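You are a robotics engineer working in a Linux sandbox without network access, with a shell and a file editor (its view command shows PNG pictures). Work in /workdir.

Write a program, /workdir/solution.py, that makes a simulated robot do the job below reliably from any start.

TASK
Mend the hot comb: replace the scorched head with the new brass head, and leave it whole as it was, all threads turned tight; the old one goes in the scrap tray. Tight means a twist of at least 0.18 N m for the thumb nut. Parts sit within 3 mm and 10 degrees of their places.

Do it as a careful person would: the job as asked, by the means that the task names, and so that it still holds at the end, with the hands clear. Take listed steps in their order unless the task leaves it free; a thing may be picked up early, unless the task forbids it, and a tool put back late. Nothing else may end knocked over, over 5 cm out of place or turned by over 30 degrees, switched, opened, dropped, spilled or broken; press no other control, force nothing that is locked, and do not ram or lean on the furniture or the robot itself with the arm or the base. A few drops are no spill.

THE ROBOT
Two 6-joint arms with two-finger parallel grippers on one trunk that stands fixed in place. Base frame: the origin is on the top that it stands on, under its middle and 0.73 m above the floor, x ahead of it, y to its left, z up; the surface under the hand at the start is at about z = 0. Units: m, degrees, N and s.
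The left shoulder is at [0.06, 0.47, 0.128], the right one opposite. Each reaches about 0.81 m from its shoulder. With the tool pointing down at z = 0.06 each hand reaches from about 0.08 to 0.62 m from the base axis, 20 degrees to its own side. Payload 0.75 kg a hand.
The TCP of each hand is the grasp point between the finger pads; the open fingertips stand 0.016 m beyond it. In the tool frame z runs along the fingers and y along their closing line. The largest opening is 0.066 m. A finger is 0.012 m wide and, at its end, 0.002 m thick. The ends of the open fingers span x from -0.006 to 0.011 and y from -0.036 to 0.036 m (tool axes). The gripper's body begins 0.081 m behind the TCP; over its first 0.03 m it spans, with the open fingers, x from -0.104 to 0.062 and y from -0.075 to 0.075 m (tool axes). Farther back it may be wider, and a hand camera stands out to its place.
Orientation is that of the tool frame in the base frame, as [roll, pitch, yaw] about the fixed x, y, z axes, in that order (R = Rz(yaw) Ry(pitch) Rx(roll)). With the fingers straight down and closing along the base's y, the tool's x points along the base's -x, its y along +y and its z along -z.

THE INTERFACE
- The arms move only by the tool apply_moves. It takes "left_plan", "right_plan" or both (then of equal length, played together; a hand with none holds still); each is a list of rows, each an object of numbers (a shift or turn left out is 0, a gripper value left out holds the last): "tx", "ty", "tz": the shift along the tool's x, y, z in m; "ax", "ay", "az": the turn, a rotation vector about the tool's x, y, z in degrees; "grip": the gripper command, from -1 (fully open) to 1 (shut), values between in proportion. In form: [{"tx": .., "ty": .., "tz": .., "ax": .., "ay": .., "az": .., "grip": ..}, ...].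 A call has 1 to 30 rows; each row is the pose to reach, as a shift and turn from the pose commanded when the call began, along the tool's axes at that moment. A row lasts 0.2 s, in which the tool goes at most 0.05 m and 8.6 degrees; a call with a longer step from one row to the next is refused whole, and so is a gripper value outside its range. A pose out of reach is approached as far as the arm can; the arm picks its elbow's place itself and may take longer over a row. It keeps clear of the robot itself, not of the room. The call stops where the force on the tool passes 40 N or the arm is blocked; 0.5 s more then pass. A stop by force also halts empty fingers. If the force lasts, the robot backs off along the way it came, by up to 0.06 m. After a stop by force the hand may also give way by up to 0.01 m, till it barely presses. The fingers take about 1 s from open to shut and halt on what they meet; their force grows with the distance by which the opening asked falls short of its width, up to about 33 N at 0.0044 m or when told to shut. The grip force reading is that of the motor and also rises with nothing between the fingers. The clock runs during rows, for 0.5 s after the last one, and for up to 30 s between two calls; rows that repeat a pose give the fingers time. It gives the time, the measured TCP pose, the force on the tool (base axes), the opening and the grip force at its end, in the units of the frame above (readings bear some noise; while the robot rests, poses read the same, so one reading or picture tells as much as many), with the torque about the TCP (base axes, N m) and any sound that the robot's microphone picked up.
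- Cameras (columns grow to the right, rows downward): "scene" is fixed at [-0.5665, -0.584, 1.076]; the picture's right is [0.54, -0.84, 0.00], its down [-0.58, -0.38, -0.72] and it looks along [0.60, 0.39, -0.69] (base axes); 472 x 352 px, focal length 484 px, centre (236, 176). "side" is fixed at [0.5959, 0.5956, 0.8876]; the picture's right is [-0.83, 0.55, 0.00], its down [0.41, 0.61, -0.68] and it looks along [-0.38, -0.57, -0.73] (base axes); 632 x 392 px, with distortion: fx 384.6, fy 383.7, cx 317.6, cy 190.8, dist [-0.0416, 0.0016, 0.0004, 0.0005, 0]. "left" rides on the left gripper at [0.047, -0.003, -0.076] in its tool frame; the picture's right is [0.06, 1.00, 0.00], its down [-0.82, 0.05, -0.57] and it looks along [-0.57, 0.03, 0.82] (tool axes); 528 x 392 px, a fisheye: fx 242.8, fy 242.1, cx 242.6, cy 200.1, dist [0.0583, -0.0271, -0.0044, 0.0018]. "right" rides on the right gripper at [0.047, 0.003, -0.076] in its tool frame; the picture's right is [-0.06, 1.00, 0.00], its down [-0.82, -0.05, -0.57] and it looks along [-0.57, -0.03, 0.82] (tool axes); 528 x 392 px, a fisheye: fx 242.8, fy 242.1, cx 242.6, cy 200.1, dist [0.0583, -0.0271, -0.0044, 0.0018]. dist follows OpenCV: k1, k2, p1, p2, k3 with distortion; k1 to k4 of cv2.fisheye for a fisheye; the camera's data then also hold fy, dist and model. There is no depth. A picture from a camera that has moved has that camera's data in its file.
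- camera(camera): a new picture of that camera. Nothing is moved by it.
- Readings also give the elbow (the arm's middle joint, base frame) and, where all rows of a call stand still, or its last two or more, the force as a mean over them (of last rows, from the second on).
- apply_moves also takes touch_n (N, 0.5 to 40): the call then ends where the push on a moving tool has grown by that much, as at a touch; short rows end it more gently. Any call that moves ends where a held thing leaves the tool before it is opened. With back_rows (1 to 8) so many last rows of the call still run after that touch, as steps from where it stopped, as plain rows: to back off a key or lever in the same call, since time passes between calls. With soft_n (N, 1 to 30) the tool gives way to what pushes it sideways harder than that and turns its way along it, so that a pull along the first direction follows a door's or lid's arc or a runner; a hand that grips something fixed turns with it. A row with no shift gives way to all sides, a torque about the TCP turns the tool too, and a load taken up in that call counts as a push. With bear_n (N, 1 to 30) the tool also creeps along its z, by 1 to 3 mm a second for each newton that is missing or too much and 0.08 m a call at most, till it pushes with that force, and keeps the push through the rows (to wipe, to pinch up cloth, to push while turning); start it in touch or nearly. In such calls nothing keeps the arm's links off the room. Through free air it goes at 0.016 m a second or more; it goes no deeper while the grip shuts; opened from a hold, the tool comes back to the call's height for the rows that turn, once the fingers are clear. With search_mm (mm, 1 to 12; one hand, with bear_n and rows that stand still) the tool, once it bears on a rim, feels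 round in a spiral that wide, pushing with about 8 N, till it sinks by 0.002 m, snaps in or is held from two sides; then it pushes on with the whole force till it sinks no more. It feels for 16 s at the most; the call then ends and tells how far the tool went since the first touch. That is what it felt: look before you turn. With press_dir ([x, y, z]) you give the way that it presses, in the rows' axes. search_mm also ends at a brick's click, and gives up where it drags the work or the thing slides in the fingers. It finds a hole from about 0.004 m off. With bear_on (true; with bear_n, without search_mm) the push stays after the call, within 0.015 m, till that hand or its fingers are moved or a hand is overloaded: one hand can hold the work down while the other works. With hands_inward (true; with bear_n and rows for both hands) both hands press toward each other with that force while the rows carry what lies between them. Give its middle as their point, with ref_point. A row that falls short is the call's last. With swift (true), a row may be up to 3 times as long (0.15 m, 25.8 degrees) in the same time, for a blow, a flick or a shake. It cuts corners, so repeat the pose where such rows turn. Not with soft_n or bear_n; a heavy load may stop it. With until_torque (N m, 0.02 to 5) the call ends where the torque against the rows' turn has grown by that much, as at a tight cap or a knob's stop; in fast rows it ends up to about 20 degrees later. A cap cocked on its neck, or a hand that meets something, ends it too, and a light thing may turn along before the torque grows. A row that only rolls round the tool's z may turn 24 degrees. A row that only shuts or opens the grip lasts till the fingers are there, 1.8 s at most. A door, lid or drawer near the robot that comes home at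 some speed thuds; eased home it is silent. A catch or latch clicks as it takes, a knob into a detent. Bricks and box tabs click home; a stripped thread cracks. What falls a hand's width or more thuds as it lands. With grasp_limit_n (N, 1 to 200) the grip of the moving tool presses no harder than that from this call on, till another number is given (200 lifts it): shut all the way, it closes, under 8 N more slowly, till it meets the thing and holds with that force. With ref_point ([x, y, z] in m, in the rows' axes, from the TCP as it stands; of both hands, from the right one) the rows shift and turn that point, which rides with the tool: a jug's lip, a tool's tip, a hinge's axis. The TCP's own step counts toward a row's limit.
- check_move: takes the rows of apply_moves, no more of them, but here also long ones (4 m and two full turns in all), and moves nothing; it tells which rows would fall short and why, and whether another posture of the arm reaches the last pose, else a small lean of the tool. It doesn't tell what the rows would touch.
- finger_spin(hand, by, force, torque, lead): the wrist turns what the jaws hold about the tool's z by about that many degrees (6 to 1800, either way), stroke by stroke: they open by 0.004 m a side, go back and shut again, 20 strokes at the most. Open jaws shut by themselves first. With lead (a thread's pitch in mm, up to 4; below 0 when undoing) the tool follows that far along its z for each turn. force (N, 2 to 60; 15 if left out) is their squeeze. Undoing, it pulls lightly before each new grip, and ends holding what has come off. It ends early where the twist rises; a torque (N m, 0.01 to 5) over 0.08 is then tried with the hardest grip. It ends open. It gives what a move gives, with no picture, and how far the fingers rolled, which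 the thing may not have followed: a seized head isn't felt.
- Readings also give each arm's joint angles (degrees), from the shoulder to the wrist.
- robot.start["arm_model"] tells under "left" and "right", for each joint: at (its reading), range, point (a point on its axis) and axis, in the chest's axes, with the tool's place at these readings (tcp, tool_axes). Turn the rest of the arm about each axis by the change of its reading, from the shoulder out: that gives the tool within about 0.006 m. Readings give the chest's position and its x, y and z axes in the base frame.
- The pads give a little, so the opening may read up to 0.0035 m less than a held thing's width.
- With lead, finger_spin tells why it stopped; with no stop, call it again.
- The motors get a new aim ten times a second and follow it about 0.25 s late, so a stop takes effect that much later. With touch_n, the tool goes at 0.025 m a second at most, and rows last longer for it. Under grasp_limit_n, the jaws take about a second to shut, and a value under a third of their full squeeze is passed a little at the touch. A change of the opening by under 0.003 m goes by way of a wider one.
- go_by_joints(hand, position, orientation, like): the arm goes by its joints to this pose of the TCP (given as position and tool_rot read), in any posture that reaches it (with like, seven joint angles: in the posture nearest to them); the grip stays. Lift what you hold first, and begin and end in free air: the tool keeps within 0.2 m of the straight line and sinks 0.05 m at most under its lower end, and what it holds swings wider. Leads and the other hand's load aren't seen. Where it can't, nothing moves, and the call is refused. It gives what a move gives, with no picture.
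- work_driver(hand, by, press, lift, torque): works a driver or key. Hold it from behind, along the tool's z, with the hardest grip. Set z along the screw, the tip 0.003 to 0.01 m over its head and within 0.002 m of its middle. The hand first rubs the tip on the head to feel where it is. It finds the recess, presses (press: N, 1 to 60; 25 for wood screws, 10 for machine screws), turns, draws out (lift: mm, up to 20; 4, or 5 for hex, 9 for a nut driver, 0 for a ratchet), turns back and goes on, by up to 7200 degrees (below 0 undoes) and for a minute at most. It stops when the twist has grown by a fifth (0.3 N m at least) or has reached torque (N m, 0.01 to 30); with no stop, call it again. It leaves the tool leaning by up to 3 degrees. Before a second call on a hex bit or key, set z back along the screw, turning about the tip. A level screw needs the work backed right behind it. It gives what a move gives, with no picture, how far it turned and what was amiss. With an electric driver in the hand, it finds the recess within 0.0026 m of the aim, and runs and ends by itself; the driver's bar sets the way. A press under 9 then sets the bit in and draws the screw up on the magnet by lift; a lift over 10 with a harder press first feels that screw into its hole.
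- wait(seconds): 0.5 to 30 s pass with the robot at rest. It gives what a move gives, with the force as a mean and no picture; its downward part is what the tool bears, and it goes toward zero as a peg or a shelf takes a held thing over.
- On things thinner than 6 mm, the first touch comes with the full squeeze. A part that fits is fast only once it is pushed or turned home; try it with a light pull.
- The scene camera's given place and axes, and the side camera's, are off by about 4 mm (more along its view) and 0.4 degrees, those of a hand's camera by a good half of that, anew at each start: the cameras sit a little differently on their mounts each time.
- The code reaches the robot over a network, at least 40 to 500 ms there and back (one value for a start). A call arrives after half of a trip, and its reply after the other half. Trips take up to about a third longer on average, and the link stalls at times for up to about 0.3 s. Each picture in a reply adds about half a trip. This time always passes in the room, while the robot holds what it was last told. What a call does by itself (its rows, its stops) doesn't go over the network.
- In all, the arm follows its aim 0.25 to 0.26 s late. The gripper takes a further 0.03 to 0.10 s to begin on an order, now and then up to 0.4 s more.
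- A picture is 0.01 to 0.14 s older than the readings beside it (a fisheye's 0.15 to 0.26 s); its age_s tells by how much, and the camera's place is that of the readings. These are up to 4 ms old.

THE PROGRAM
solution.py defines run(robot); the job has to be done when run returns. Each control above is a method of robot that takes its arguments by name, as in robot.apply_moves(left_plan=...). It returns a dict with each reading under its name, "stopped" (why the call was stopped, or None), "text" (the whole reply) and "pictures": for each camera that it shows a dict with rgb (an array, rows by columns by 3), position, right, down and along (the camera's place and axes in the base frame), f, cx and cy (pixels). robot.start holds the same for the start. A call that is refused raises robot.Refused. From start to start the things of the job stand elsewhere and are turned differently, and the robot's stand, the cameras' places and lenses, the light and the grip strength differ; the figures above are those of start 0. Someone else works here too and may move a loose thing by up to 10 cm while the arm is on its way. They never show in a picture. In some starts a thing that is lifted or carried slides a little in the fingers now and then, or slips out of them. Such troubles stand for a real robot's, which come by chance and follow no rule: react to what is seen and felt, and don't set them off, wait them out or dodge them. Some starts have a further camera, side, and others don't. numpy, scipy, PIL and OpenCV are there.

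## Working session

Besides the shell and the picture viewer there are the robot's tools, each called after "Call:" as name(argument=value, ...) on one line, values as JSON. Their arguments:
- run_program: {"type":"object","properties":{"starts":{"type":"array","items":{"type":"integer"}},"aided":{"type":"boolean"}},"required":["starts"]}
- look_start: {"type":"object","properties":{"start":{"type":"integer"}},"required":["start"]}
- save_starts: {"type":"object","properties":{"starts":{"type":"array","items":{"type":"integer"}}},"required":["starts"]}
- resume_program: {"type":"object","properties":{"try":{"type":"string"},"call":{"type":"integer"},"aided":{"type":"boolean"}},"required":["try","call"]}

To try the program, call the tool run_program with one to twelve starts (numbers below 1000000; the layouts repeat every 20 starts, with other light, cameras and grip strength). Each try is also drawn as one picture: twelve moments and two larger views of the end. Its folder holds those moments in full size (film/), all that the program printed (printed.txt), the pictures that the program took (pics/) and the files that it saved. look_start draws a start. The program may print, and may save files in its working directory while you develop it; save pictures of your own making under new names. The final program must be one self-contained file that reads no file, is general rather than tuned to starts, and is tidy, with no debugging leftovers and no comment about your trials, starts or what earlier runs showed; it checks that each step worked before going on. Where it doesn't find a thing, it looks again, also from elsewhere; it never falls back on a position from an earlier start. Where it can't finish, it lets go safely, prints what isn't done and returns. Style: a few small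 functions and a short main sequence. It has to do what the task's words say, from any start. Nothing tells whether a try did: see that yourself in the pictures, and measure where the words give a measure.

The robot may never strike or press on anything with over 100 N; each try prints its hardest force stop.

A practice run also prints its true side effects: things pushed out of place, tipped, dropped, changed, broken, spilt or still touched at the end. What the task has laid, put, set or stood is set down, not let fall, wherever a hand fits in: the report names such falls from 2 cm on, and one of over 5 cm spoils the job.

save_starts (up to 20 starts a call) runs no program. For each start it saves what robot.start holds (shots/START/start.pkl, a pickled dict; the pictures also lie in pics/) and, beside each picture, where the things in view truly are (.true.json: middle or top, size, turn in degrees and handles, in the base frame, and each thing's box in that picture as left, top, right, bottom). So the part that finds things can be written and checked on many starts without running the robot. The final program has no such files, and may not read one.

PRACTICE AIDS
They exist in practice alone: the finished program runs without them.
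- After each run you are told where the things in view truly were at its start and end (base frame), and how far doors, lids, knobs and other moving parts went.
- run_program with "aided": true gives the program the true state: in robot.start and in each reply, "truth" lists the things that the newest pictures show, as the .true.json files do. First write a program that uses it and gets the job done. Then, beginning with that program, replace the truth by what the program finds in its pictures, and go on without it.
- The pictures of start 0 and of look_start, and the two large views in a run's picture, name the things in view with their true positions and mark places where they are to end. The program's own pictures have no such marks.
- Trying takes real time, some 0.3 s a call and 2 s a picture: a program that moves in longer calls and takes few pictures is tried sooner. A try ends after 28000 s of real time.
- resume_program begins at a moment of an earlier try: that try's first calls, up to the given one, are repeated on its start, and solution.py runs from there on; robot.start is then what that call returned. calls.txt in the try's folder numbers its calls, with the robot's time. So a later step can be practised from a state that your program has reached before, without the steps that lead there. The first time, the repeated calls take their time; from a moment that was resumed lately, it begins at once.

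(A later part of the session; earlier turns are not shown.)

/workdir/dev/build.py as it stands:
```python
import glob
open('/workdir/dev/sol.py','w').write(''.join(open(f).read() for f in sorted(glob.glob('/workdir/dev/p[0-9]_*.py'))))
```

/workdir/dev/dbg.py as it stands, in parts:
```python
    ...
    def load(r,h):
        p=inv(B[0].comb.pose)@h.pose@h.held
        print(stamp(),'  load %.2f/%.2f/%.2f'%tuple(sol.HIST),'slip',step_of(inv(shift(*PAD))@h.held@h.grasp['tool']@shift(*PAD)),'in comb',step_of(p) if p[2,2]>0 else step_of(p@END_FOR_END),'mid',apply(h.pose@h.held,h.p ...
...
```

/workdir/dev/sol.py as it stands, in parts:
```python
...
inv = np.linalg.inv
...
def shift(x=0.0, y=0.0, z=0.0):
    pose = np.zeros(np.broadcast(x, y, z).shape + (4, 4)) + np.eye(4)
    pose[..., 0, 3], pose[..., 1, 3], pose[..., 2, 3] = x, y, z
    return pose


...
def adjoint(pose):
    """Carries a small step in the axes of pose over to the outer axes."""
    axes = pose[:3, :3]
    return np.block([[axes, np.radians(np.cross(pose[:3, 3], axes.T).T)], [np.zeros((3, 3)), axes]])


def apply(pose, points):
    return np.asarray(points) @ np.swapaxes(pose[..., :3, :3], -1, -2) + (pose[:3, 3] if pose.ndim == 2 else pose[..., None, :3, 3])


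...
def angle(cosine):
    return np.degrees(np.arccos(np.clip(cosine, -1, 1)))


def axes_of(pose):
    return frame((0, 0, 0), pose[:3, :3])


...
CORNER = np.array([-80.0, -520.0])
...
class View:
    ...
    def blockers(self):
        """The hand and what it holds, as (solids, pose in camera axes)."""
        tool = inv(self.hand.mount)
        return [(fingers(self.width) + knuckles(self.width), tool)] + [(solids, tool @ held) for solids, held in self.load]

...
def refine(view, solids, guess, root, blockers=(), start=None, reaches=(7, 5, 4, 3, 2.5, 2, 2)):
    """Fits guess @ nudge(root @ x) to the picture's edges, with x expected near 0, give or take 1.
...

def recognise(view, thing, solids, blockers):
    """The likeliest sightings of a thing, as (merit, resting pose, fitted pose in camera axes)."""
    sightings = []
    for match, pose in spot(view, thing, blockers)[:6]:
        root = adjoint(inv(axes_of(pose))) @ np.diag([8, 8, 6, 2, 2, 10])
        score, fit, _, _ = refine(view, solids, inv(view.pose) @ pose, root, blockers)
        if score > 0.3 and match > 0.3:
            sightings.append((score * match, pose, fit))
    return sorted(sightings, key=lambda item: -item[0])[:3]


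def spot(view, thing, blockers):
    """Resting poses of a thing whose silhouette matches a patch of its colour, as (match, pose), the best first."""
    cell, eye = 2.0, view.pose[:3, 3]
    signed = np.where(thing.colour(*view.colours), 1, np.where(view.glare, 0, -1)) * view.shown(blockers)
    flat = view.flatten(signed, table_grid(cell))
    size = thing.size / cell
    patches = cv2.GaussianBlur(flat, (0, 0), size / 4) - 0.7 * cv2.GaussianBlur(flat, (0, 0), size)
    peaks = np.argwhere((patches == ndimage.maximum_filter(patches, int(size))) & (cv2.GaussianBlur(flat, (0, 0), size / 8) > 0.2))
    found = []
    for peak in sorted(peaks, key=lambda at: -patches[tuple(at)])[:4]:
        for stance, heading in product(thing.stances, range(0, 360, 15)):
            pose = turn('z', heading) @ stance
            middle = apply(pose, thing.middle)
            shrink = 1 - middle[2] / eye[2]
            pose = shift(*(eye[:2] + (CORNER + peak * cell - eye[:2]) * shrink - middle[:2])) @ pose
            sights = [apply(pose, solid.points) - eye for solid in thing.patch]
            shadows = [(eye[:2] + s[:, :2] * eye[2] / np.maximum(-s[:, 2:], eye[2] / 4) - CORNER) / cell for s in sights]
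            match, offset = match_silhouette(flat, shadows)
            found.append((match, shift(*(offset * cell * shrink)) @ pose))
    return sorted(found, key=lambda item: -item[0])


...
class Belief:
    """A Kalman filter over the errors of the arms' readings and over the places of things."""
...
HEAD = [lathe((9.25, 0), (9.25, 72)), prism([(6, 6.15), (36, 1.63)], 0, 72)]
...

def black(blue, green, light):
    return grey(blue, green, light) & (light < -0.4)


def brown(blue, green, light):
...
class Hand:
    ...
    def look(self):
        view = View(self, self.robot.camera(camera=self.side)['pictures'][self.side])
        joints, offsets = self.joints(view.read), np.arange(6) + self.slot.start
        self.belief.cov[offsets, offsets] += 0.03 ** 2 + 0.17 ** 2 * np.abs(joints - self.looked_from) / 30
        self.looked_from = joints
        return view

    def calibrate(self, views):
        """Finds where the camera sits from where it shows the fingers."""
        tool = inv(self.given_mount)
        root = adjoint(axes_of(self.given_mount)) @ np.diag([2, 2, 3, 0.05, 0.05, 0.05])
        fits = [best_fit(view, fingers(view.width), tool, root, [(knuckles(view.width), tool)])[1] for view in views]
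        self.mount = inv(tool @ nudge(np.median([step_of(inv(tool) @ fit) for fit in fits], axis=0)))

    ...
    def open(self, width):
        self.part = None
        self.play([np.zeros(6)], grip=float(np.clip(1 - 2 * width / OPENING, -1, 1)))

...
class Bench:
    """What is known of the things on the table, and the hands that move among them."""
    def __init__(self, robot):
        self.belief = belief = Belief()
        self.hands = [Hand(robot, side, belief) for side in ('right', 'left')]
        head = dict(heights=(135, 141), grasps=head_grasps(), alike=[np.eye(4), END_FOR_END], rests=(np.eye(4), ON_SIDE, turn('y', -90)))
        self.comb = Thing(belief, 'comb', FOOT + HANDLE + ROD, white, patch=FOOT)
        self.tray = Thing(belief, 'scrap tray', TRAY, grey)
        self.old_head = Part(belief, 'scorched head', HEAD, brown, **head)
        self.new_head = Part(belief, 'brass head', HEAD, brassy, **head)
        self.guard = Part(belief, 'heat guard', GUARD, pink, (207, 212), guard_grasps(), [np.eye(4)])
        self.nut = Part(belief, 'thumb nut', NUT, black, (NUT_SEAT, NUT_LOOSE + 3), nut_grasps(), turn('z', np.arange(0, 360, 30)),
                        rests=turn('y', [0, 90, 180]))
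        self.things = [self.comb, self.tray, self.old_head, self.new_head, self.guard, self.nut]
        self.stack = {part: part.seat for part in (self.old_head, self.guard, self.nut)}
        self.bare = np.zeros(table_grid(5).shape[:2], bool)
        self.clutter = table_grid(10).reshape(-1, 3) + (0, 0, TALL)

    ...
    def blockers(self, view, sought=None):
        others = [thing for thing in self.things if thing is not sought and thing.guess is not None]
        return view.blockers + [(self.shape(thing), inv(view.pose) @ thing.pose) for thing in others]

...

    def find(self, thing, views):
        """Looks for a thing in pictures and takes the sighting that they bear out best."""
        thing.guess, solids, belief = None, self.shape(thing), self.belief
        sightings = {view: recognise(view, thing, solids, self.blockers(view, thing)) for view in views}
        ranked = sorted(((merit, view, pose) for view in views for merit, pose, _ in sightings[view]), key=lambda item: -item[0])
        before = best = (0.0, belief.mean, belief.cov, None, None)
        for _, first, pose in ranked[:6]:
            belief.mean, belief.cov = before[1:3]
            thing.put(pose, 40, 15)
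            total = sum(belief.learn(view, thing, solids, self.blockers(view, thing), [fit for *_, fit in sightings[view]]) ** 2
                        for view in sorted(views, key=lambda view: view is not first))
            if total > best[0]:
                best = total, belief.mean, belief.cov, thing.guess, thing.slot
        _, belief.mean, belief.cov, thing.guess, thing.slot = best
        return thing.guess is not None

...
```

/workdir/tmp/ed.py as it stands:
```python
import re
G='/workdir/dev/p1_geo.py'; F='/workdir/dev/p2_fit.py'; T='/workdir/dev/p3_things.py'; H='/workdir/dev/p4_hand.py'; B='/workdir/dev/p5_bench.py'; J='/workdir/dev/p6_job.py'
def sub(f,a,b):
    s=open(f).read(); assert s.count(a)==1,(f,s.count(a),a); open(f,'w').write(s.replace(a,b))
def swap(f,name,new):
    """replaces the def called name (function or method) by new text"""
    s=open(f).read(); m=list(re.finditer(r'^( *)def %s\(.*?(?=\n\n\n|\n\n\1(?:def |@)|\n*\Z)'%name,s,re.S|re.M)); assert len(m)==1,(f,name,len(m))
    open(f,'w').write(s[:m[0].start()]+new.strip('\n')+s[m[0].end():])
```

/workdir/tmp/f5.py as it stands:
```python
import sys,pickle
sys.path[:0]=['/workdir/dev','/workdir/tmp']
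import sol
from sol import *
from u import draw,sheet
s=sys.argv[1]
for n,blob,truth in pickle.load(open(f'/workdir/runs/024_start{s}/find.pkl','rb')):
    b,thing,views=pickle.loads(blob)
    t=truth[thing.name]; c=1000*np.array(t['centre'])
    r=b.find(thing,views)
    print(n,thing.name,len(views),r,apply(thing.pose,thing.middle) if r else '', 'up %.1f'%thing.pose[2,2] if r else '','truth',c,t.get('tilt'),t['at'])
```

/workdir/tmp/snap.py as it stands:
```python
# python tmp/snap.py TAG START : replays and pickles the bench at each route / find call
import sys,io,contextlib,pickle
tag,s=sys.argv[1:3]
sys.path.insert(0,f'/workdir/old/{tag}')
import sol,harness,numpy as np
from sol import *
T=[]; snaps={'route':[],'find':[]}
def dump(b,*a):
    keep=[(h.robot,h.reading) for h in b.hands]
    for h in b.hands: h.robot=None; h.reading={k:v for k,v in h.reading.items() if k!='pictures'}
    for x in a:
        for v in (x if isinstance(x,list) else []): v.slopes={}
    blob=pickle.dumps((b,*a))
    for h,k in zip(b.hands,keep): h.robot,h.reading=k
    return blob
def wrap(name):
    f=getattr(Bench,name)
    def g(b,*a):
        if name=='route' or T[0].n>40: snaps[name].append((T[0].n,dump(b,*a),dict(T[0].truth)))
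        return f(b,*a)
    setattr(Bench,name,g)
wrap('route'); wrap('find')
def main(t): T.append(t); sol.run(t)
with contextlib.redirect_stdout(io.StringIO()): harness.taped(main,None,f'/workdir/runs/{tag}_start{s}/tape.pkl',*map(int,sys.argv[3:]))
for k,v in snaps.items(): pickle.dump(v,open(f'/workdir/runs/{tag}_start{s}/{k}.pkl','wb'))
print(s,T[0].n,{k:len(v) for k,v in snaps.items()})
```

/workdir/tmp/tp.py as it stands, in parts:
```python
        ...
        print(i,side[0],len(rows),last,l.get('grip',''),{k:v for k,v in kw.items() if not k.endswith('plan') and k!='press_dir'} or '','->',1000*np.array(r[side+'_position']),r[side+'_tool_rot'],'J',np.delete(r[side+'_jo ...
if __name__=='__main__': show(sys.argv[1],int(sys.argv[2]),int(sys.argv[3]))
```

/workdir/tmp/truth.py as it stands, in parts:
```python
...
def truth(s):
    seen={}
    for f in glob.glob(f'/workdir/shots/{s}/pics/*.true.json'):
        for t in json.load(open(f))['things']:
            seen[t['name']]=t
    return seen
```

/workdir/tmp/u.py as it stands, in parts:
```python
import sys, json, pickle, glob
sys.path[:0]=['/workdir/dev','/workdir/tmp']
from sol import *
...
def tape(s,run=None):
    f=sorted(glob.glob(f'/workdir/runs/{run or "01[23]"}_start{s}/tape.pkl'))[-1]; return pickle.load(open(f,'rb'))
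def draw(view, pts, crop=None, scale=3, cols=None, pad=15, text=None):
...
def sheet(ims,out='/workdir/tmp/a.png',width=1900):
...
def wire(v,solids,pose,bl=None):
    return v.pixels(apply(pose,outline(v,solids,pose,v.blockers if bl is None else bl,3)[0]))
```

View /workdir/tmp/a.png

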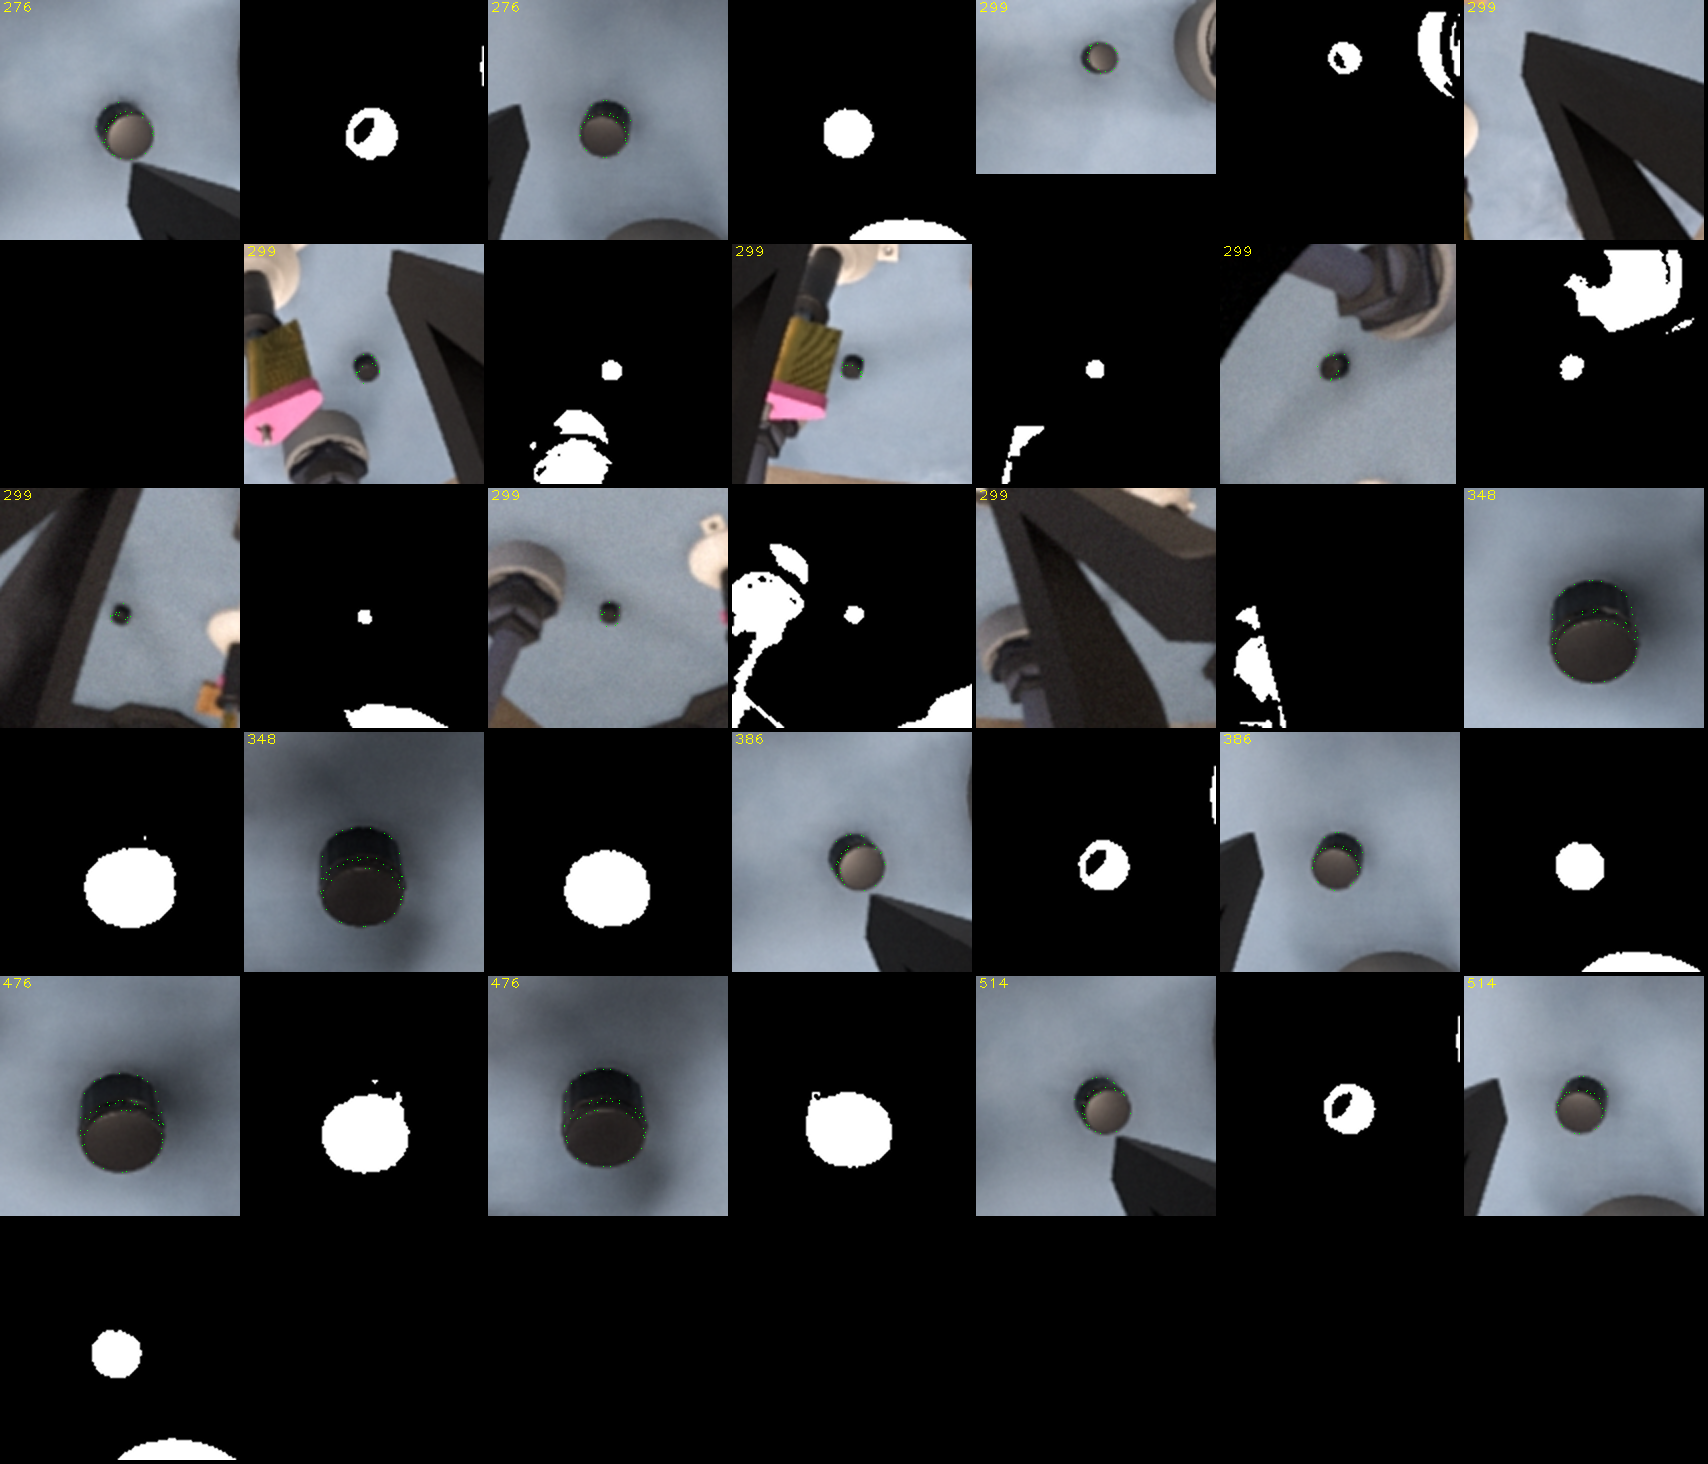

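```bash
cd /workdir; ls -t tmp/*.py | head -30 | tr '\n' ' '; cat tmp/f4.py; cat tmp/o1.txt tmp/o2.txt
```

```text
tmp/f6.py tmp/f5.py tmp/e2.py tmp/e1.py tmp/r1.py tmp/snap.py tmp/lint.py tmp/m1.py tmp/rp2.py tmp/rp.py tmp/slips.py tmp/f4.py tmp/g2.py tmp/f1.py tmp/grab2.py tmp/f3.py tmp/g1.py tmp/moved.py tmp/f2.py tmp/e5.py tmp/e4.py tmp/e3.py tmp/ed.py tmp/u.py tmp/grab.py tmp/tp.py tmp/d7.py tmp/sol015.py tmp/d6.py tmp/d5.py from u import *
import sol,time
class Rb: pass
def mk(s):
    r=Rb(); r.start=pickle.load(open(f'/workdir/shots/{s%20}/start.pkl','rb')); return r
for s in sys.argv[1:]:
    s=int(s); E=pickle.load(open(f'/workdir/runs/019_start{s}/nut.pkl','rb')); byn={e['n']:e for e in E}
    P=[(int(l.split(']')[0][1:]),l.split()[2],l.split()[3]) for l in open(f'/workdir/runs/019_start{s}/log.txt') if ' PIC ' in l]
    for k in range(0,len(P),4):
        es=[byn.get(p[0]) for p in P[k:k+4]]
        if None in es: print(s,P[k],'missing'); continue
        b=Bench(mk(s)); b.comb.put(es[0]['comb'],1,1); b.stack.pop(b.nut); vs=[]
        for e in es:
            h=[h for h in b.hands if h.side==e['side']][0]; h.mount,h.given_mount=e['mount'],e['given']
            v=View(h,e['pic']); v.read=e['cam']@inv(e['mount']); v.width=e['width']; vs.append(v)
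        h.slot=b.belief.add([0.15]*12+[0.1]*2+[1]*3+[0.3]*3+[0.1]*3)
        t0=time.time(); out=[]
        tilt=lambda:'t%.0f %s'%(angle(b.nut.pose[2,2]),apply(b.nut.pose,b.nut.middle).round())
        ok=b.find(b.nut,vs[:2]); out.append(tilt() if ok else 'NOT FOUND')
        try:
            tell_ends(b,b.nut,vs[2:]); out.append(tilt())
            if es[3]['nut'] is not None: out.append('axis dot %.2f'%(b.nut.pose[:3,2]@es[3]['nut'][:3,2]))
        except Mishap as m: out.append(str(m))
        print(s,P[k][:2],'truth t',es[2]['truth']['tilt'],1000*np.array(es[2]['truth']['centre']),out,'%.0fs'%(time.time()-t0))
157 540 {'route': 116, 'find': 20}
147 340 {'route': 33, 'find': 1}
145 330 {'route': 45, 'find': 2}
152 300 {'route': 34, 'find': 1}
```

```bash
cd /workdir; cat tmp/f1.py; echo ------; cat tmp/f2.py; echo -----; cat tmp/f3.py; ls runs/019_*/nut.pkl; ls -d runs/0{14,15,17,18,19,20,22,24}_* | tr '\n' ' '
```

```text
from u import *
ims=[]
for f in sorted(glob.glob('/workdir/runs/019*/nut.pkl')):
  for e in pickle.load(open(f,'rb')):
    if e['truth']['tilt']<30 or e['nut'] is None: continue
    v=view_of(e); p=wire(v,NUT,inv(e['cam'])@e['nut'])
    if len(p)==0: continue
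    x0,y0=np.maximum(p.min(0)-8,0).astype(int); x1,y1=(p.max(0)+8).astype(int)
    im=draw(v,[],(x0,y0,min(x1,528),min(y1,392)),180,text=f"{e['start']}/{e['n']} t{e['truth']['tilt']}")
    ims.append((255*(im/255.)**0.6).astype(np.uint8))
print(len(ims)); sheet(ims[:44])
------
import re,pickle,numpy as np,glob
from scipy.spatial.transform import Rotation as R
np.set_printoptions(precision=1,suppress=True,linewidth=200)
out=[]
for run in sorted(glob.glob('runs/01[78]_*')):
    T=pickle.load(open(run+'/tape.pkl','rb'))
    last=T[0][2]; seq=[]
    for i,(n,kw,r) in enumerate(T[1:],1):
        small=False
        if n=='apply_moves' and not isinstance(r,str):
            side='left' if 'left_plan' in kw else 'right'; rows=kw[side+'_plan']; l=rows[-1]
            small=len(kw)==1 and 'grip' not in l and 2<=len(rows)<=5 and abs(l['az'])<10
            if small:
                step=R.from_euler('xyz',last[side+'_tool_rot'],degrees=True).apply([l['tx'],l['ty'],l['tz']])*1000
                moved=1000*(np.array(r[side+'_position'])-last[side+'_position'])
                seq.append((i,step-moved,np.linalg.norm(moved)))
            last=r
        if not small and seq:
            o=np.cumsum([s[1] for s in seq],0); m=np.linalg.norm(o,axis=1)
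            out.append((m.max(),run[5:],seq[0][0],m,np.array([s[2] for s in seq]))); seq=[]
out.sort(key=lambda a:-a[0])
print(len(out),np.percentile([o[0] for o in out],[50,90,97,99]))
for o in out[:25]: print(o[1:])
-----
from u import *
ims=[]
for s in (0,4):
    st=pickle.load(open(f'/workdir/shots/{s}/start.pkl','rb'))
    for cam in ('scene','side'):
        if cam not in st['pictures']: continue
        p=st['pictures'][cam]; C=camera_pose(p); rgb=np.ascontiguousarray(p['rgb'],np.uint8)
        def px(P):
            q=apply(inv(C),P); q=q[q[:,2]>50]; return q[:,:2]/q[:,2:]*p['f']+[p['cx'],p['cy']]
        z=np.arange(0,601,20.)
        ims.append(draw(rgb,[px(np.c_[-k*z,0*z,z]) for k in (0,0.2,0.4,0.6)],(0,0,rgb.shape[1],rgb.shape[0]),1.3,text=f'{s} {cam} {p["position"]}'))
        ims[-1]=ims[-1].copy()
        for k,c in zip((0,0.2,0.4,0.6),[(0,255,0),(255,0,0),(255,255,0),(0,255,255)]):
            for x,y in px(np.c_[-k*z,0*z,z]): cv2.circle(ims[-1],(int(x*1.3),int(y*1.3)),2,c,-1)
sheet(ims,width=1500)
runs/019_start81/nut.pkl
runs/019_start87/nut.pkl
runs/019_start93/nut.pkl
runs/014_start40 runs/014_start41 runs/014_start42 runs/014_start45 runs/014_start46 runs/014_start49 runs/014_start50 runs/014_start52 runs/014_start56 runs/015_start47 runs/017_start45 runs/017_start46 runs/017_start50 runs/017_start56 runs/018_start60 runs/018_start61 runs/018_start62 runs/018_start63 runs/018_start69 runs/018_start72 runs/018_start76 runs/018_start79 runs/019_start81 runs/019_start84 runs/019_start87 runs/019_start93 runs/020_start84 runs/022_start120 runs/022_start121 runs/022_start122 runs/022_start125 runs/022_start126 runs/022_start128 runs/022_start129 runs/022_start130 runs/022_start132 runs/022_start135 runs/022_start136 runs/022_start139 runs/024_start140 runs/024_start145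 runs/024_start147 runs/024_start149 runs/024_start150 runs/024_start151 runs/024_start152 runs/024_start153 runs/024_start154 runs/024_start157 runs/024_start158 runs/024_start159 
```

```bash
cd /workdir/tmp; cat > e3.py <<'EOF'
from ed import *
swap(T,'black','''
def black(blue, green, light):
    return (blue > -0.5) & (np.abs(green) < 0.1) & (light < np.where(blue < -0.06, -0.4, -0.9))
''')
swap(F,'recognise','''
def recognise(view, thing, solids, blockers):
    """The likeliest sightings of a thing, as (merit, resting pose, fitted pose in camera axes)."""
    sightings = []
    for match, pose in spot(view, thing, blockers):
        if match > 0.3:
            root = adjoint(inv(axes_of(pose))) @ np.diag([8, 8, 6, 2, 2, 10])
            score, fit, _, _ = refine(view, solids, inv(view.pose) @ pose, root, blockers)
            sightings += [(score * match, pose, fit)] if score > 0.3 else []
    return sorted(sightings, key=lambda item: -item[0])[:6]
''')
sub(F,'''    for peak in sorted(peaks, key=lambda at: -patches[tuple(at)])[:4]:
        for stance, heading in product(thing.stances, range(0, 360, 15)):
''','''    for peak, stance in product(sorted(peaks, key=lambda at: -patches[tuple(at)])[:4], thing.stances):
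        tries = []
        for heading in range(0, 360, 15):
''')
sub(F,'''            found.append((match, shift(*(offset * cell * shrink)) @ pose))
    return sorted(found, key=lambda item: -item[0])
''','''            tries.append((match, shift(*(offset * cell * shrink)) @ pose))
        found += sorted(tries, key=lambda item: -item[0])[:6 // len(thing.stances)]
    return found
''')
sub(F,"as (match, pose), the best first.","as (match, pose): the best few for each patch and stance.")
sub(B,'''        ranked = sorted(((merit, view, pose) for view in views for merit, pose, _ in sightings[view]), key=lambda item: -item[0])
''','''        ranked = sorted(((merit * self.odds(thing, pose), view, pose) for view in views for merit, pose, _ in sightings[view]),
                        key=lambda item: -item[0])
''')
sub(B,"in ranked[:6]:","in ranked[:8]:")
sub(B,'''            if total > best[0]:
''','''            total *= self.odds(thing, pose)
            if total > best[0]:
''')
sub(B,'''    def find(self, thing, views):
''','''    def odds(self, thing, pose):
        """How likely a thing is to have got to a place: less so where something else stood from the first."""
        cell = (apply(pose, thing.middle)[:2] - CORNER) / 5
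        return 1.0 if ndimage.map_coordinates(self.bare, cell[:, None], order=0)[0] else 0.3

    def find(self, thing, views):
''')
EOF
python e3.py; cd ..; python dev/build.py; time python tmp/f5.py 157
cat > tmp/sv.py <<'EOF'
# survey regression on tapes
import sys,pickle,glob,time
sys.path.insert(0,sys.argv[1])
from sol import *
np.set_printoptions(precision=1,suppress=True,linewidth=200)
for run in sys.argv[2:]:
    T=pickle.load(open(run+'/tape.pkl','rb'))[:40]
    class R: start=T[0][2]
    r=R(); b=Bench(r); views=[]; truth={}; last=r.start
    for n,kw,rep in T:
        for t in rep.get('truth') or []: truth.setdefault(t['name'],t)
        if n=='apply_moves': last=rep
        if n=='camera' and len(views)<8:
            h=[h for h in b.hands if h.side==kw['camera']][0]; h.reading=last; r.camera=lambda camera:rep; views.append(h.look())
    t0=time.time()
    for h in b.hands: h.calibrate([v for v in views if v.hand is h])
    out=[]
    for th,name in ((b.comb,'thumb nut'),(b.new_head,'brass head'),(b.tray,'scrap tray')):
        ok=b.find(th,views); t=truth[name]
        out.append('%s t%.0f/%s'%((apply(th.pose,th.middle)-1000*np.array(t['centre']))[:2].round(),angle(th.pose[2,2]),t.get('tilt')) if ok else 'NOT FOUND')
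    print(run[5:],out,'%.0fs'%(time.time()-t0),flush=True)
EOF
```

```text
276 thumb nut 2 True [  45.48 -113.12    9.98] up -1.0 truth [  44. -112.   10.] 0 276
276 thumb nut 0 False   truth [  44. -112.   10.] 0 276
299 thumb nut 8 True [  46.92 -115.07    9.94] up -1.0 truth [  44. -112.   10.] 0 299
311 thumb nut 2 False   truth [  44. -112.   10.] 0 311
337 thumb nut 8 True [  45.81 -113.65    9.95] up -1.0 truth [  44. -112.   10.] 0 337
348 thumb nut 2 True [  44.27 -113.57   10.  ] up -1.0 truth [  44. -112.   10.] 0 348
372 thumb nut 8 True [  48.16 -112.02    9.97] up -1.0 truth [  44. -112.   10.] 0 372
372 thumb nut 0 False   truth [  44. -112.   10.] 0 372
386 thumb nut 2 True [  44.7  -113.36    9.99] up -1.0 truth [  44. -112.   10.] 0 386
392 thumb nut 2 True [  43.93 -117.77    9.99] up -1.0 truth [  44. -112.   10.] 0 392
405 thumb nut 2 True [  45.31 -112.96    9.98] up -1.0 truth [  44. -112.   10.] 0 405
405 thumb nut 0 False   truth [  44. -112.   10.] 0 405
428 thumb nut 8 True [  46.11 -115.64    9.97] up -1.0 truth [  44. -112.   10.] 0 428
440 thumb nut 2 True [239.98 324.45   9.99] up -1.0 truth [  44. -112.   10.] 0 440
465 thumb nut 8 True [  46.51 -114.59    9.98] up -1.0 truth [  44. -112.   10.] 0 465
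476 thumb nut 2 True [  46.55 -114.64   10.  ] up -1.0 truth [  44. -112.   10.] 0 476
500 thumb nut 8 True [  47.8  -114.18    9.99] up -1.0 truth [  44. -112.   10.] 0 500
500 thumb nut 0 False   truth [  44. -112.   10.] 0 500
514 thumb nut 2 True [  45.02 -113.      9.99] up -1.0 truth [  44. -112.   10.] 0 514
531 thumb nut 2 True [  46.25 -113.52   10.  ] up -1.0 truth [  44. -112.   10.] 0 531
real	3m38.528s
user	2m33.144s
sys	0m0.610s
```

```bash
cd /workdir; for k in "see thumb nut" "see heat guard" "see brass head" "see comb" "see scrap tray" "see scorched head"; do echo -n "$k: "; grep -h "$k" runs/024_*/log.txt | sed "s/.*$k //" | awk '{print $1}' | sort -n | awk '{a[NR]=$1} END{printf "n=%d lows:",NR; for(i=1;i<=14&&i<=NR;i++) printf " %s",a[i]; print " med",a[int(NR/2)]}'; done; grep -h "load .*truth" runs/024_*/log.txt | awk '{split($3,a,"/"); m=a[1]; if(a[2]>m)m=a[2]; if(a[3]>m)m=a[3]; print m}' | sort -n | head -20 | tr '\n' ' '; cat tmp/o1.txt tmp/o2.txt; pkill -f snap.py; sleep 1; pkill -f snap.py; ps aux | grep -c snap.py
```

```text
see thumb nut: n=67 lows: 0.00 0.00 0.00 0.00 0.05 0.13 0.23 0.27 0.29 0.34 0.36 0.36 0.37 0.39 med 0.58
see heat guard: n=51 lows: 0.00 0.00 0.00 0.00 0.00 0.00 0.66 0.68 0.73 0.73 0.74 0.74 0.75 0.75 med 0.79
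see brass head: n=46 lows: 0.61 0.64 0.64 0.65 0.68 0.69 0.69 0.69 0.70 0.70 0.71 0.71 0.73 0.73 med 0.77
see comb: n=608 lows: 0.37 0.39 0.40 0.41 0.41 0.41 0.42 0.44 0.46 0.46 0.46 0.48 0.48 0.48 med 0.69
see scrap tray: n=12 lows: 0.75 0.76 0.79 0.79 0.81 0.83 0.83 0.85 0.85 0.86 0.87 0.87 med 0.83
see scorched head: n=12 lows: 0.66 0.67 0.75 0.77 0.89 0.93 0.93 0.94 0.95 0.95 0.96 0.96 med 0.93
0.50 0.51 0.52 0.52 0.52 0.52 0.52 0.53 0.53 0.53 0.53 0.54 0.54 0.54 0.54 0.54 0.54 0.54 0.54 0.54 157 540 {'route': 116, 'find': 20}
147 340 {'route': 33, 'find': 1}
153 355 {'route': 27, 'find': 0}
145 330 {'route': 45, 'find': 2}
152 300 {'route': 34, 'find': 1}
159 420 {'route': 47, 'find': 2}
158 364 {'route': 29, 'find': 0}
1
```

```bash
cd /workdir; ps aux | grep -E "snap|for " | grep -v grep | cut -c1-200; grep -H "see thumb nut" runs/024_*/log.txt | awk '$5<0.5' | cut -c1-150; grep -H "see comb" runs/024_*/log.txt | awk '$4<0.47' | cut -c1-150; (timeout 550 python tmp/sv.py dev runs/024_start1{40,45,47,49,50,51,52,53,54,57,58,59} > tmp/o1.txt 2>&1 &) ; timeout 550 python tmp/sv.py dev runs/022_start1{20,21,22,25,26,28,29,30,32,35,36,39} > tmp/o2.txt 2>&1; cat tmp/o1.txt tmp/o2.txt
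```

```text
runs/024_start157/log.txt:[262]   see thumb nut 0.00 |x| 0.0 at [  11.7 -189.9   -0. ] yaw -135.6 dhand [-0.  0. -0.  0. -0.  0.]
runs/024_start157/log.txt:[268]   see thumb nut 0.00 |x| 0.0 at [  11.7 -189.9    0. ] yaw -135.6 dhand [-0.  0. -0.  0.  0.  0.]
runs/024_start157/log.txt:[311]   see thumb nut 0.37 |x| 1.2 at [232.3 333.1  20. ] yaw -15.0 dhand [ 0.  0.  0.  0. -0.  0.]
runs/024_start157/log.txt:[311]   see thumb nut 0.34 |x| 0.9 at [232.3 333.1  20. ] yaw -15.0 dhand [0. 0. 0. 0. 0. 0.]
runs/024_start157/log.txt:[348]   see thumb nut 0.39 |x| 1.2 at [  56.2 -107.4   13. ] yaw -136.3 dhand [ 0.  0. -0.  0. -0. -0.]
runs/024_start157/log.txt:[348]   see thumb nut 0.27 |x| 1.2 at [  56.2 -107.4   13. ] yaw -136.3 dhand [ 0.  0. -0. -0.  0. -0.]
runs/024_start157/log.txt:[392]   see thumb nut 0.36 |x| 1.1 at [192.6 -85.8  13. ] yaw -48.2 dhand [ 0.  0.  0. -0.  0.  0.]
runs/024_start157/log.txt:[392]   see thumb nut 0.05 |x| 0.3 at [192.6 -85.8  13. ] yaw -48.2 dhand [ 0.  0.  0. -0. -0. -0.]
runs/024_start157/log.txt:[440]   see thumb nut 0.36 |x| 0.5 at [237.2 327.2  20. ] yaw -165.7 dhand [ 0.  0.  0.  0. -0. -0.]
runs/024_start157/log.txt:[440]   see thumb nut 0.39 |x| 0.6 at [237.2 327.2  20. ] yaw -165.7 dhand [ 0.  0.  0. -0. -0.  0.]
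runs/024_start157/log.txt:[476]   see thumb nut 0.39 |x| 1.8 at [  52.  -106.3   13. ] yaw -102.4 dhand [ 0.  0. -0. -0.  0. -0.]
runs/024_start157/log.txt:[476]   see thumb nut 0.23 |x| 0.9 at [  52.  -106.3   13. ] yaw -102.4 dhand [ 0. -0. -0. -0.  0. -0.]
runs/024_start157/log.txt:[521]   see thumb nut 0.42 |x| 0.8 at [  52.2 -108.2   13. ] yaw -2.9 dhand [ 0.5 -1.2 -0.1 -8.4 -0.   0.1]
runs/024_start157/log.txt:[521]   see thumb nut 0.13 |x| 0.5 at [  52.2 -108.2   13. ] yaw -2.9 dhand [-0. -0. -0. -0. -0. -0.]
runs/024_start157/log.txt:[524]   see thumb nut 0.29 |x| 0.8 at [  52.2 -108.2   13. ] yaw -145.5 dhand [ 0.  0.  0.  0. -0.  0.]
runs/024_start159/log.txt:[327]   see thumb nut 0.00 |x| 0.0 at [ 341.4 -309.    -0. ] yaw -45.4 dhand [ 0. -0.  0.  0.  0. -0.]
runs/024_start159/log.txt:[333]   see thumb nut 0.00 |x| 0.0 at [ 341.4 -309.     0. ] yaw -45.4 dhand [ 0.  0.  0. -0.  0.  0.]
runs/024_start140/log.txt:[274]   see comb 0.41 |x| 0.2 at [179.   -6.8   0.1] yaw -99.8 dhand [0.  0.  0.1 0.  0.  0. ]
runs/024_start140/log.txt:[276]   see comb 0.42 |x| 0.4 at [179.   -6.8   0.1] yaw -99.8 dhand [-0.  -0.1  0.1  0.   0.   0. ]
runs/024_start140/log.txt:[278]   see comb 0.41 |x| 0.6 at [179.   -6.8   0.1] yaw -99.8 dhand [-0.3  0.   0.4  0.   0.   0. ]
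runs/024_start140/log.txt:[280]   see comb 0.39 |x| 0.4 at [179.   -6.8   0.1] yaw -99.8 dhand [ 0.  0.  0. -0. -0.  0.]
runs/024_start140/log.txt:[282]   see comb 0.37 |x| 0.9 at [179.   -6.8   0.1] yaw -99.8 dhand [-0.  0. -0.  0. -0. -0.]
runs/024_start140/log.txt:[288]   see comb 0.46 |x| 1.0 at [179.   -6.6   0.1] yaw -99.8 dhand [-0.6 -0.   0.4  0.   0.1  0. ]
runs/024_start140/log.txt:[295]   see comb 0.46 |x| 1.6 at [178.9  -6.7   0.1] yaw -99.8 dhand [-0.5  0.5  0.8  0.   0.1 -0.1]
runs/024_start145/log.txt:[279]   see comb 0.44 |x| 1.1 at [246.5 -83.1   0.1] yaw -100.2 dhand [ 0.  -0.1  0.5  0.  -0.   0.1]
runs/024_start147/log.txt:[219]   see comb 0.46 |x| 1.3 at [244.8 -84.5   0.3] yaw -100.5 dhand [-0.2  0.1  0.7  0.   0.   0. ]
runs/024_start149/log.txt:[245]   see comb 0.40 |x| 1.0 at [305.8  50.6   0.2] yaw -100.8 dhand [ 0.  0. -0. -0. -0.  0.]
runs/024_start154/log.txt:[221]   see comb 0.41 |x| 1.2 at [172.5  58.4   0.4] yaw -100.7 dhand [ 0.3 -0.3  0.2 -0.  -0.1  0.1]
024_start140 ['[6. 6.] t0/0', '[8. 1.] t90/90', '[3. 4.] t0/0'] 75s
024_start145 ['[ 1. -2.] t0/0', '[ 3. -2.] t90/90', '[ 1. -4.] t0/0'] 49s
024_start147 ['[ 3. -0.] t0/0', '[ 2. -1.] t0/0', '[ 2. -2.] t0/0'] 63s
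024_start149 ['[-8. -3.] t0/0', '[-9. -5.] t90/90', '[-7. -3.] t0/0'] 75s
024_start150 ['[-2.  1.] t0/0', '[ 0. -0.] t0/0', '[3. 5.] t0/0'] 72s
024_start151 ['[ 4. -1.] t0/0', '[ 5. -5.] t0/0', '[ 9. -8.] t0/0'] 87s
024_start152 ['[-3. -3.] t0/0', '[-6. -3.] t0/0', '[-9. -3.] t0/0'] 93s
022_start120 ['[6. 4.] t0/0', '[ 7. -0.] t90/90', '[9. 9.] t0/0'] 75s
022_start121 ['[-5. -2.] t0/0', '[-6.  1.] t0/0', '[-9. -3.] t0/0'] 42s
022_start122 ['[-6. -2.] t0/0', '[-5. -2.] t0/0', '[-4. -4.] t0/0'] 58s
022_start125 ['[-2. -0.] t0/0', '[ 1. -1.] t90/90', '[-1. -2.] t0/0'] 83s
022_start126 ['[-9.  0.] t0/0', '[-9. -2.] t0/0', '[-8.  2.] t0/0'] 63s
022_start128 ['[ 0. -4.] t0/0', '[ 0. -2.] t0/0', '[-1. -5.] t0/0'] 75s
022_start129 ['[-23.  -0.] t0/0', '[-31.   0.] t90/90', '[-11.  -5.] t0/0'] 83s
```

```bash
cd /workdir; pkill -f sv.py; ps aux --sort=-%cpu | head -4 | cut -c1-200; timeout 250 python tmp/sv.py old/024 runs/022_start129 runs/024_start152 & timeout 250 python tmp/sv.py dev runs/022_start129 runs/024_start152; wait; grep -m6 -E "find|see comb" runs/022_start129/log.txt | cut -c1-200
```

```text
USER       PID %CPU %MEM    VSZ   RSS TTY      STAT START   TIME COMMAND
root      6928  0.5  0.0      0     0 ?        I    01:40   0:23 [kdamond.0]
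root         1  0.2  0.3  66376 14016 ?        S<Ll Dec23   3:14 /process_api --firecracker-init --addr 0.0.0.0:2024 --max-ws-buffer-size 32768 --block-local-connections --log-vsock-port 5002 --contro
022_start129 ['[-21.  -0.] t0/0', '[-12.   5.] t90/90', '[-10.  -4.] t0/0'] 45s
022_start129 ['[-23.  -0.] t0/0', '[-31.   0.] t90/90', '[-11.  -5.] t0/0'] 67s
024_start152 ['[-3. -3.] t0/0', '[-6. -3.] t0/0', '[-9. -3.] t0/0'] 40s
024_start152 ['[-3. -3.] t0/0', '[-6. -3.] t0/0', '[-9. -3.] t0/0'] 62s
[22] find comb 8 True [295.8  55.8   0. ] [295.9  55.8  14.7] truth [317  56 229] y-100.0 t0
[22] find brass head 8 True [ 506.8 -150.6    9.2] [ 470.1 -139.4    6.4] truth [ 482 -144    7] y-129.0 t90
[22] find scrap tray 8 True [362.5 295.7  -0.1] [362.5 295.7  12.4] truth [372 300  13] y-100.0 t0
[26]   see comb 0.76 |x| 2.2 at [298.9  53.4   0.1] yaw -102.8 dhand [-2.4  0.8  0.4  0.2  0.4  0.3]
[29]   see comb 0.79 |x| 2.0 at [299.2  52.8   0.1] yaw -102.7 dhand [0.2 0.1 1.4 0.1 0.1 0.6]
[31]   see comb 0.74 |x| 1.6 at [299.9  52.    0.1] yaw -102.7 dhand [ 0.2  0.   0.2 -0.   0.1 -0.4]
```

```bash
cd /workdir; cat > tmp/sv2.py <<'EOF'
import sys,pickle,glob,time
sys.path[:0]=['/workdir/dev','/workdir/tmp']
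from sol import *
from u import *
def load(run):
    T=pickle.load(open(run+'/tape.pkl','rb'))[:40]
    class R: start=T[0][2]
    r=R(); b=Bench(r); views=[]; truth={}; last=r.start
    for n,kw,rep in T:
        for t in rep.get('truth') or []: truth.setdefault(t['name'],t)
        if n=='apply_moves': last=rep
        if n=='camera' and len(views)<8:
            h=[h for h in b.hands if h.side==kw['camera']][0]; h.reading=last; r.camera=lambda camera:rep; views.append(h.look())
    for h in b.hands: h.calibrate([v for v in views if v.hand is h])
    return b,views,truth
if __name__=='__main__':
    b,views,truth=load(sys.argv[1]); b.find(b.comb,views)
    L=Belief.learn; acc=[]
    def learn(s,view,thing,*a):
        r=L(s,view,thing,*a); acc.append(r)
        if len(acc)==8: print(np.round(acc,2),'%.2f'%np.sum(np.square(acc)),apply(thing.pose,thing.middle),thing.pose[:3,0],thing.pose[:3,2]); acc.clear()
        return r
    Belief.learn=learn
    th=b.new_head
    for v in views: print([(round(m,2),apply(p,th.middle)[:2].round().tolist(),p[2,0].round(1)) for m,p,f in recognise(v,th,th.solids,b.blockers(v,th))])
    b.find(th,views)
    sheet([draw(v,[wire(v,HEAD,inv(v.pose)@th.pose)],None,300) for v in views if len(wire(v,HEAD,inv(v.pose)@th.pose))])
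EOF
python tmp/sv2.py runs/022_start129 | sed 's/np.float64//g'
```

```text
[((0.38), [452.0, -142.0], (-0.2)), ((0.32), [435.0, -143.0], (1.0)), ((0.29), [451.0, -142.0], (-0.2)), ((0.25), [435.0, -143.0], (1.0))]
[((0.18), [634.0, 360.0], (1.0))]
[((0.7), [468.0, -140.0], (-0.2)), ((0.69), [468.0, -138.0], (-0.2)), ((0.29), [465.0, -157.0], (0.0)), ((0.27), [465.0, -157.0], (0.0)), ((0.26), [460.0, -147.0], (1.0)), ((0.23), [460.0, -147.0], (1.0))]
[((0.7), [474.0, -140.0], (-0.2)), ((0.52), [474.0, -138.0], (-0.2)), ((0.29), [469.0, -147.0], (1.0)), ((0.25), [477.0, -159.0], (0.0)), ((0.24), [469.0, -147.0], (1.0)), ((0.2), [477.0, -157.0], (0.0))]
[]
[((0.53), [453.0, -147.0], (-0.2)), ((0.52), [453.0, -147.0], (-0.2)), ((0.24), [448.0, -129.0], (1.0)), ((0.23), [448.0, -129.0], (1.0))]
[((0.29), [611.0, 56.0], (1.0)), ((0.26), [611.0, 56.0], (1.0)), ((0.24), [624.0, 49.0], (-0.2)), ((0.21), [622.0, 53.0], (-0.2)), ((0.2), [594.0, 72.0], (0.0)), ((0.2), [591.0, 76.0], (0.0))]
[((0.52), [454.0, -152.0], (-0.2)), ((0.46), [454.0, -154.0], (-0.2)), ((0.3), [455.0, -137.0], (1.0)), ((0.28), [455.0, -137.0], (1.0))]
[0.89 0.   0.   0.57 0.   0.   0.   0.  ] 1.12 [ 472.3  -142.73    6.44] [-0.58 -0.79 -0.21] [-0.8   0.59 -0.  ]
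[0.8  0.   0.   0.41 0.   0.   0.   0.  ] 0.82 [ 467.78 -142.75    6.44] [ 0.58  0.79 -0.21] [ 0.8 -0.6 -0. ]
[0.81 0.   0.   0.41 0.   0.   0.   0.  ] 0.82 [ 467.82 -142.74    6.44] [ 0.58  0.78 -0.21] [ 0.8 -0.6 -0. ]
[0.74 0.68 0.   0.   0.   0.   0.   0.5 ] 1.26 [ 450.91 -143.68    6.49] [-0.62 -0.76 -0.21] [-0.78  0.63  0.  ]
[0.74 0.66 0.   0.   0.   0.   0.   0.5 ] 1.25 [ 451.29 -143.5     6.51] [-0.61 -0.77 -0.21] [-0.78  0.62  0.  ]
[0.74 0.   0.55 0.   0.   0.   0.   0.  ] 0.85 [ 474.11 -143.38    6.46] [ 0.6   0.78 -0.21] [ 0.79 -0.61 -0.  ]
[0.66 0.   0.   0.   0.   0.   0.56 0.63] 1.15 [ 454.48 -150.6     6.45] [-0.68 -0.7  -0.21] [-0.72  0.69 -0.  ]
[0.62 0.46 0.   0.   0.   0.   0.67 0.  ] 1.05 [ 455.93 -148.22    6.45] [-0.62 -0.75 -0.21] [-0.77  0.64 -0.  ]
```

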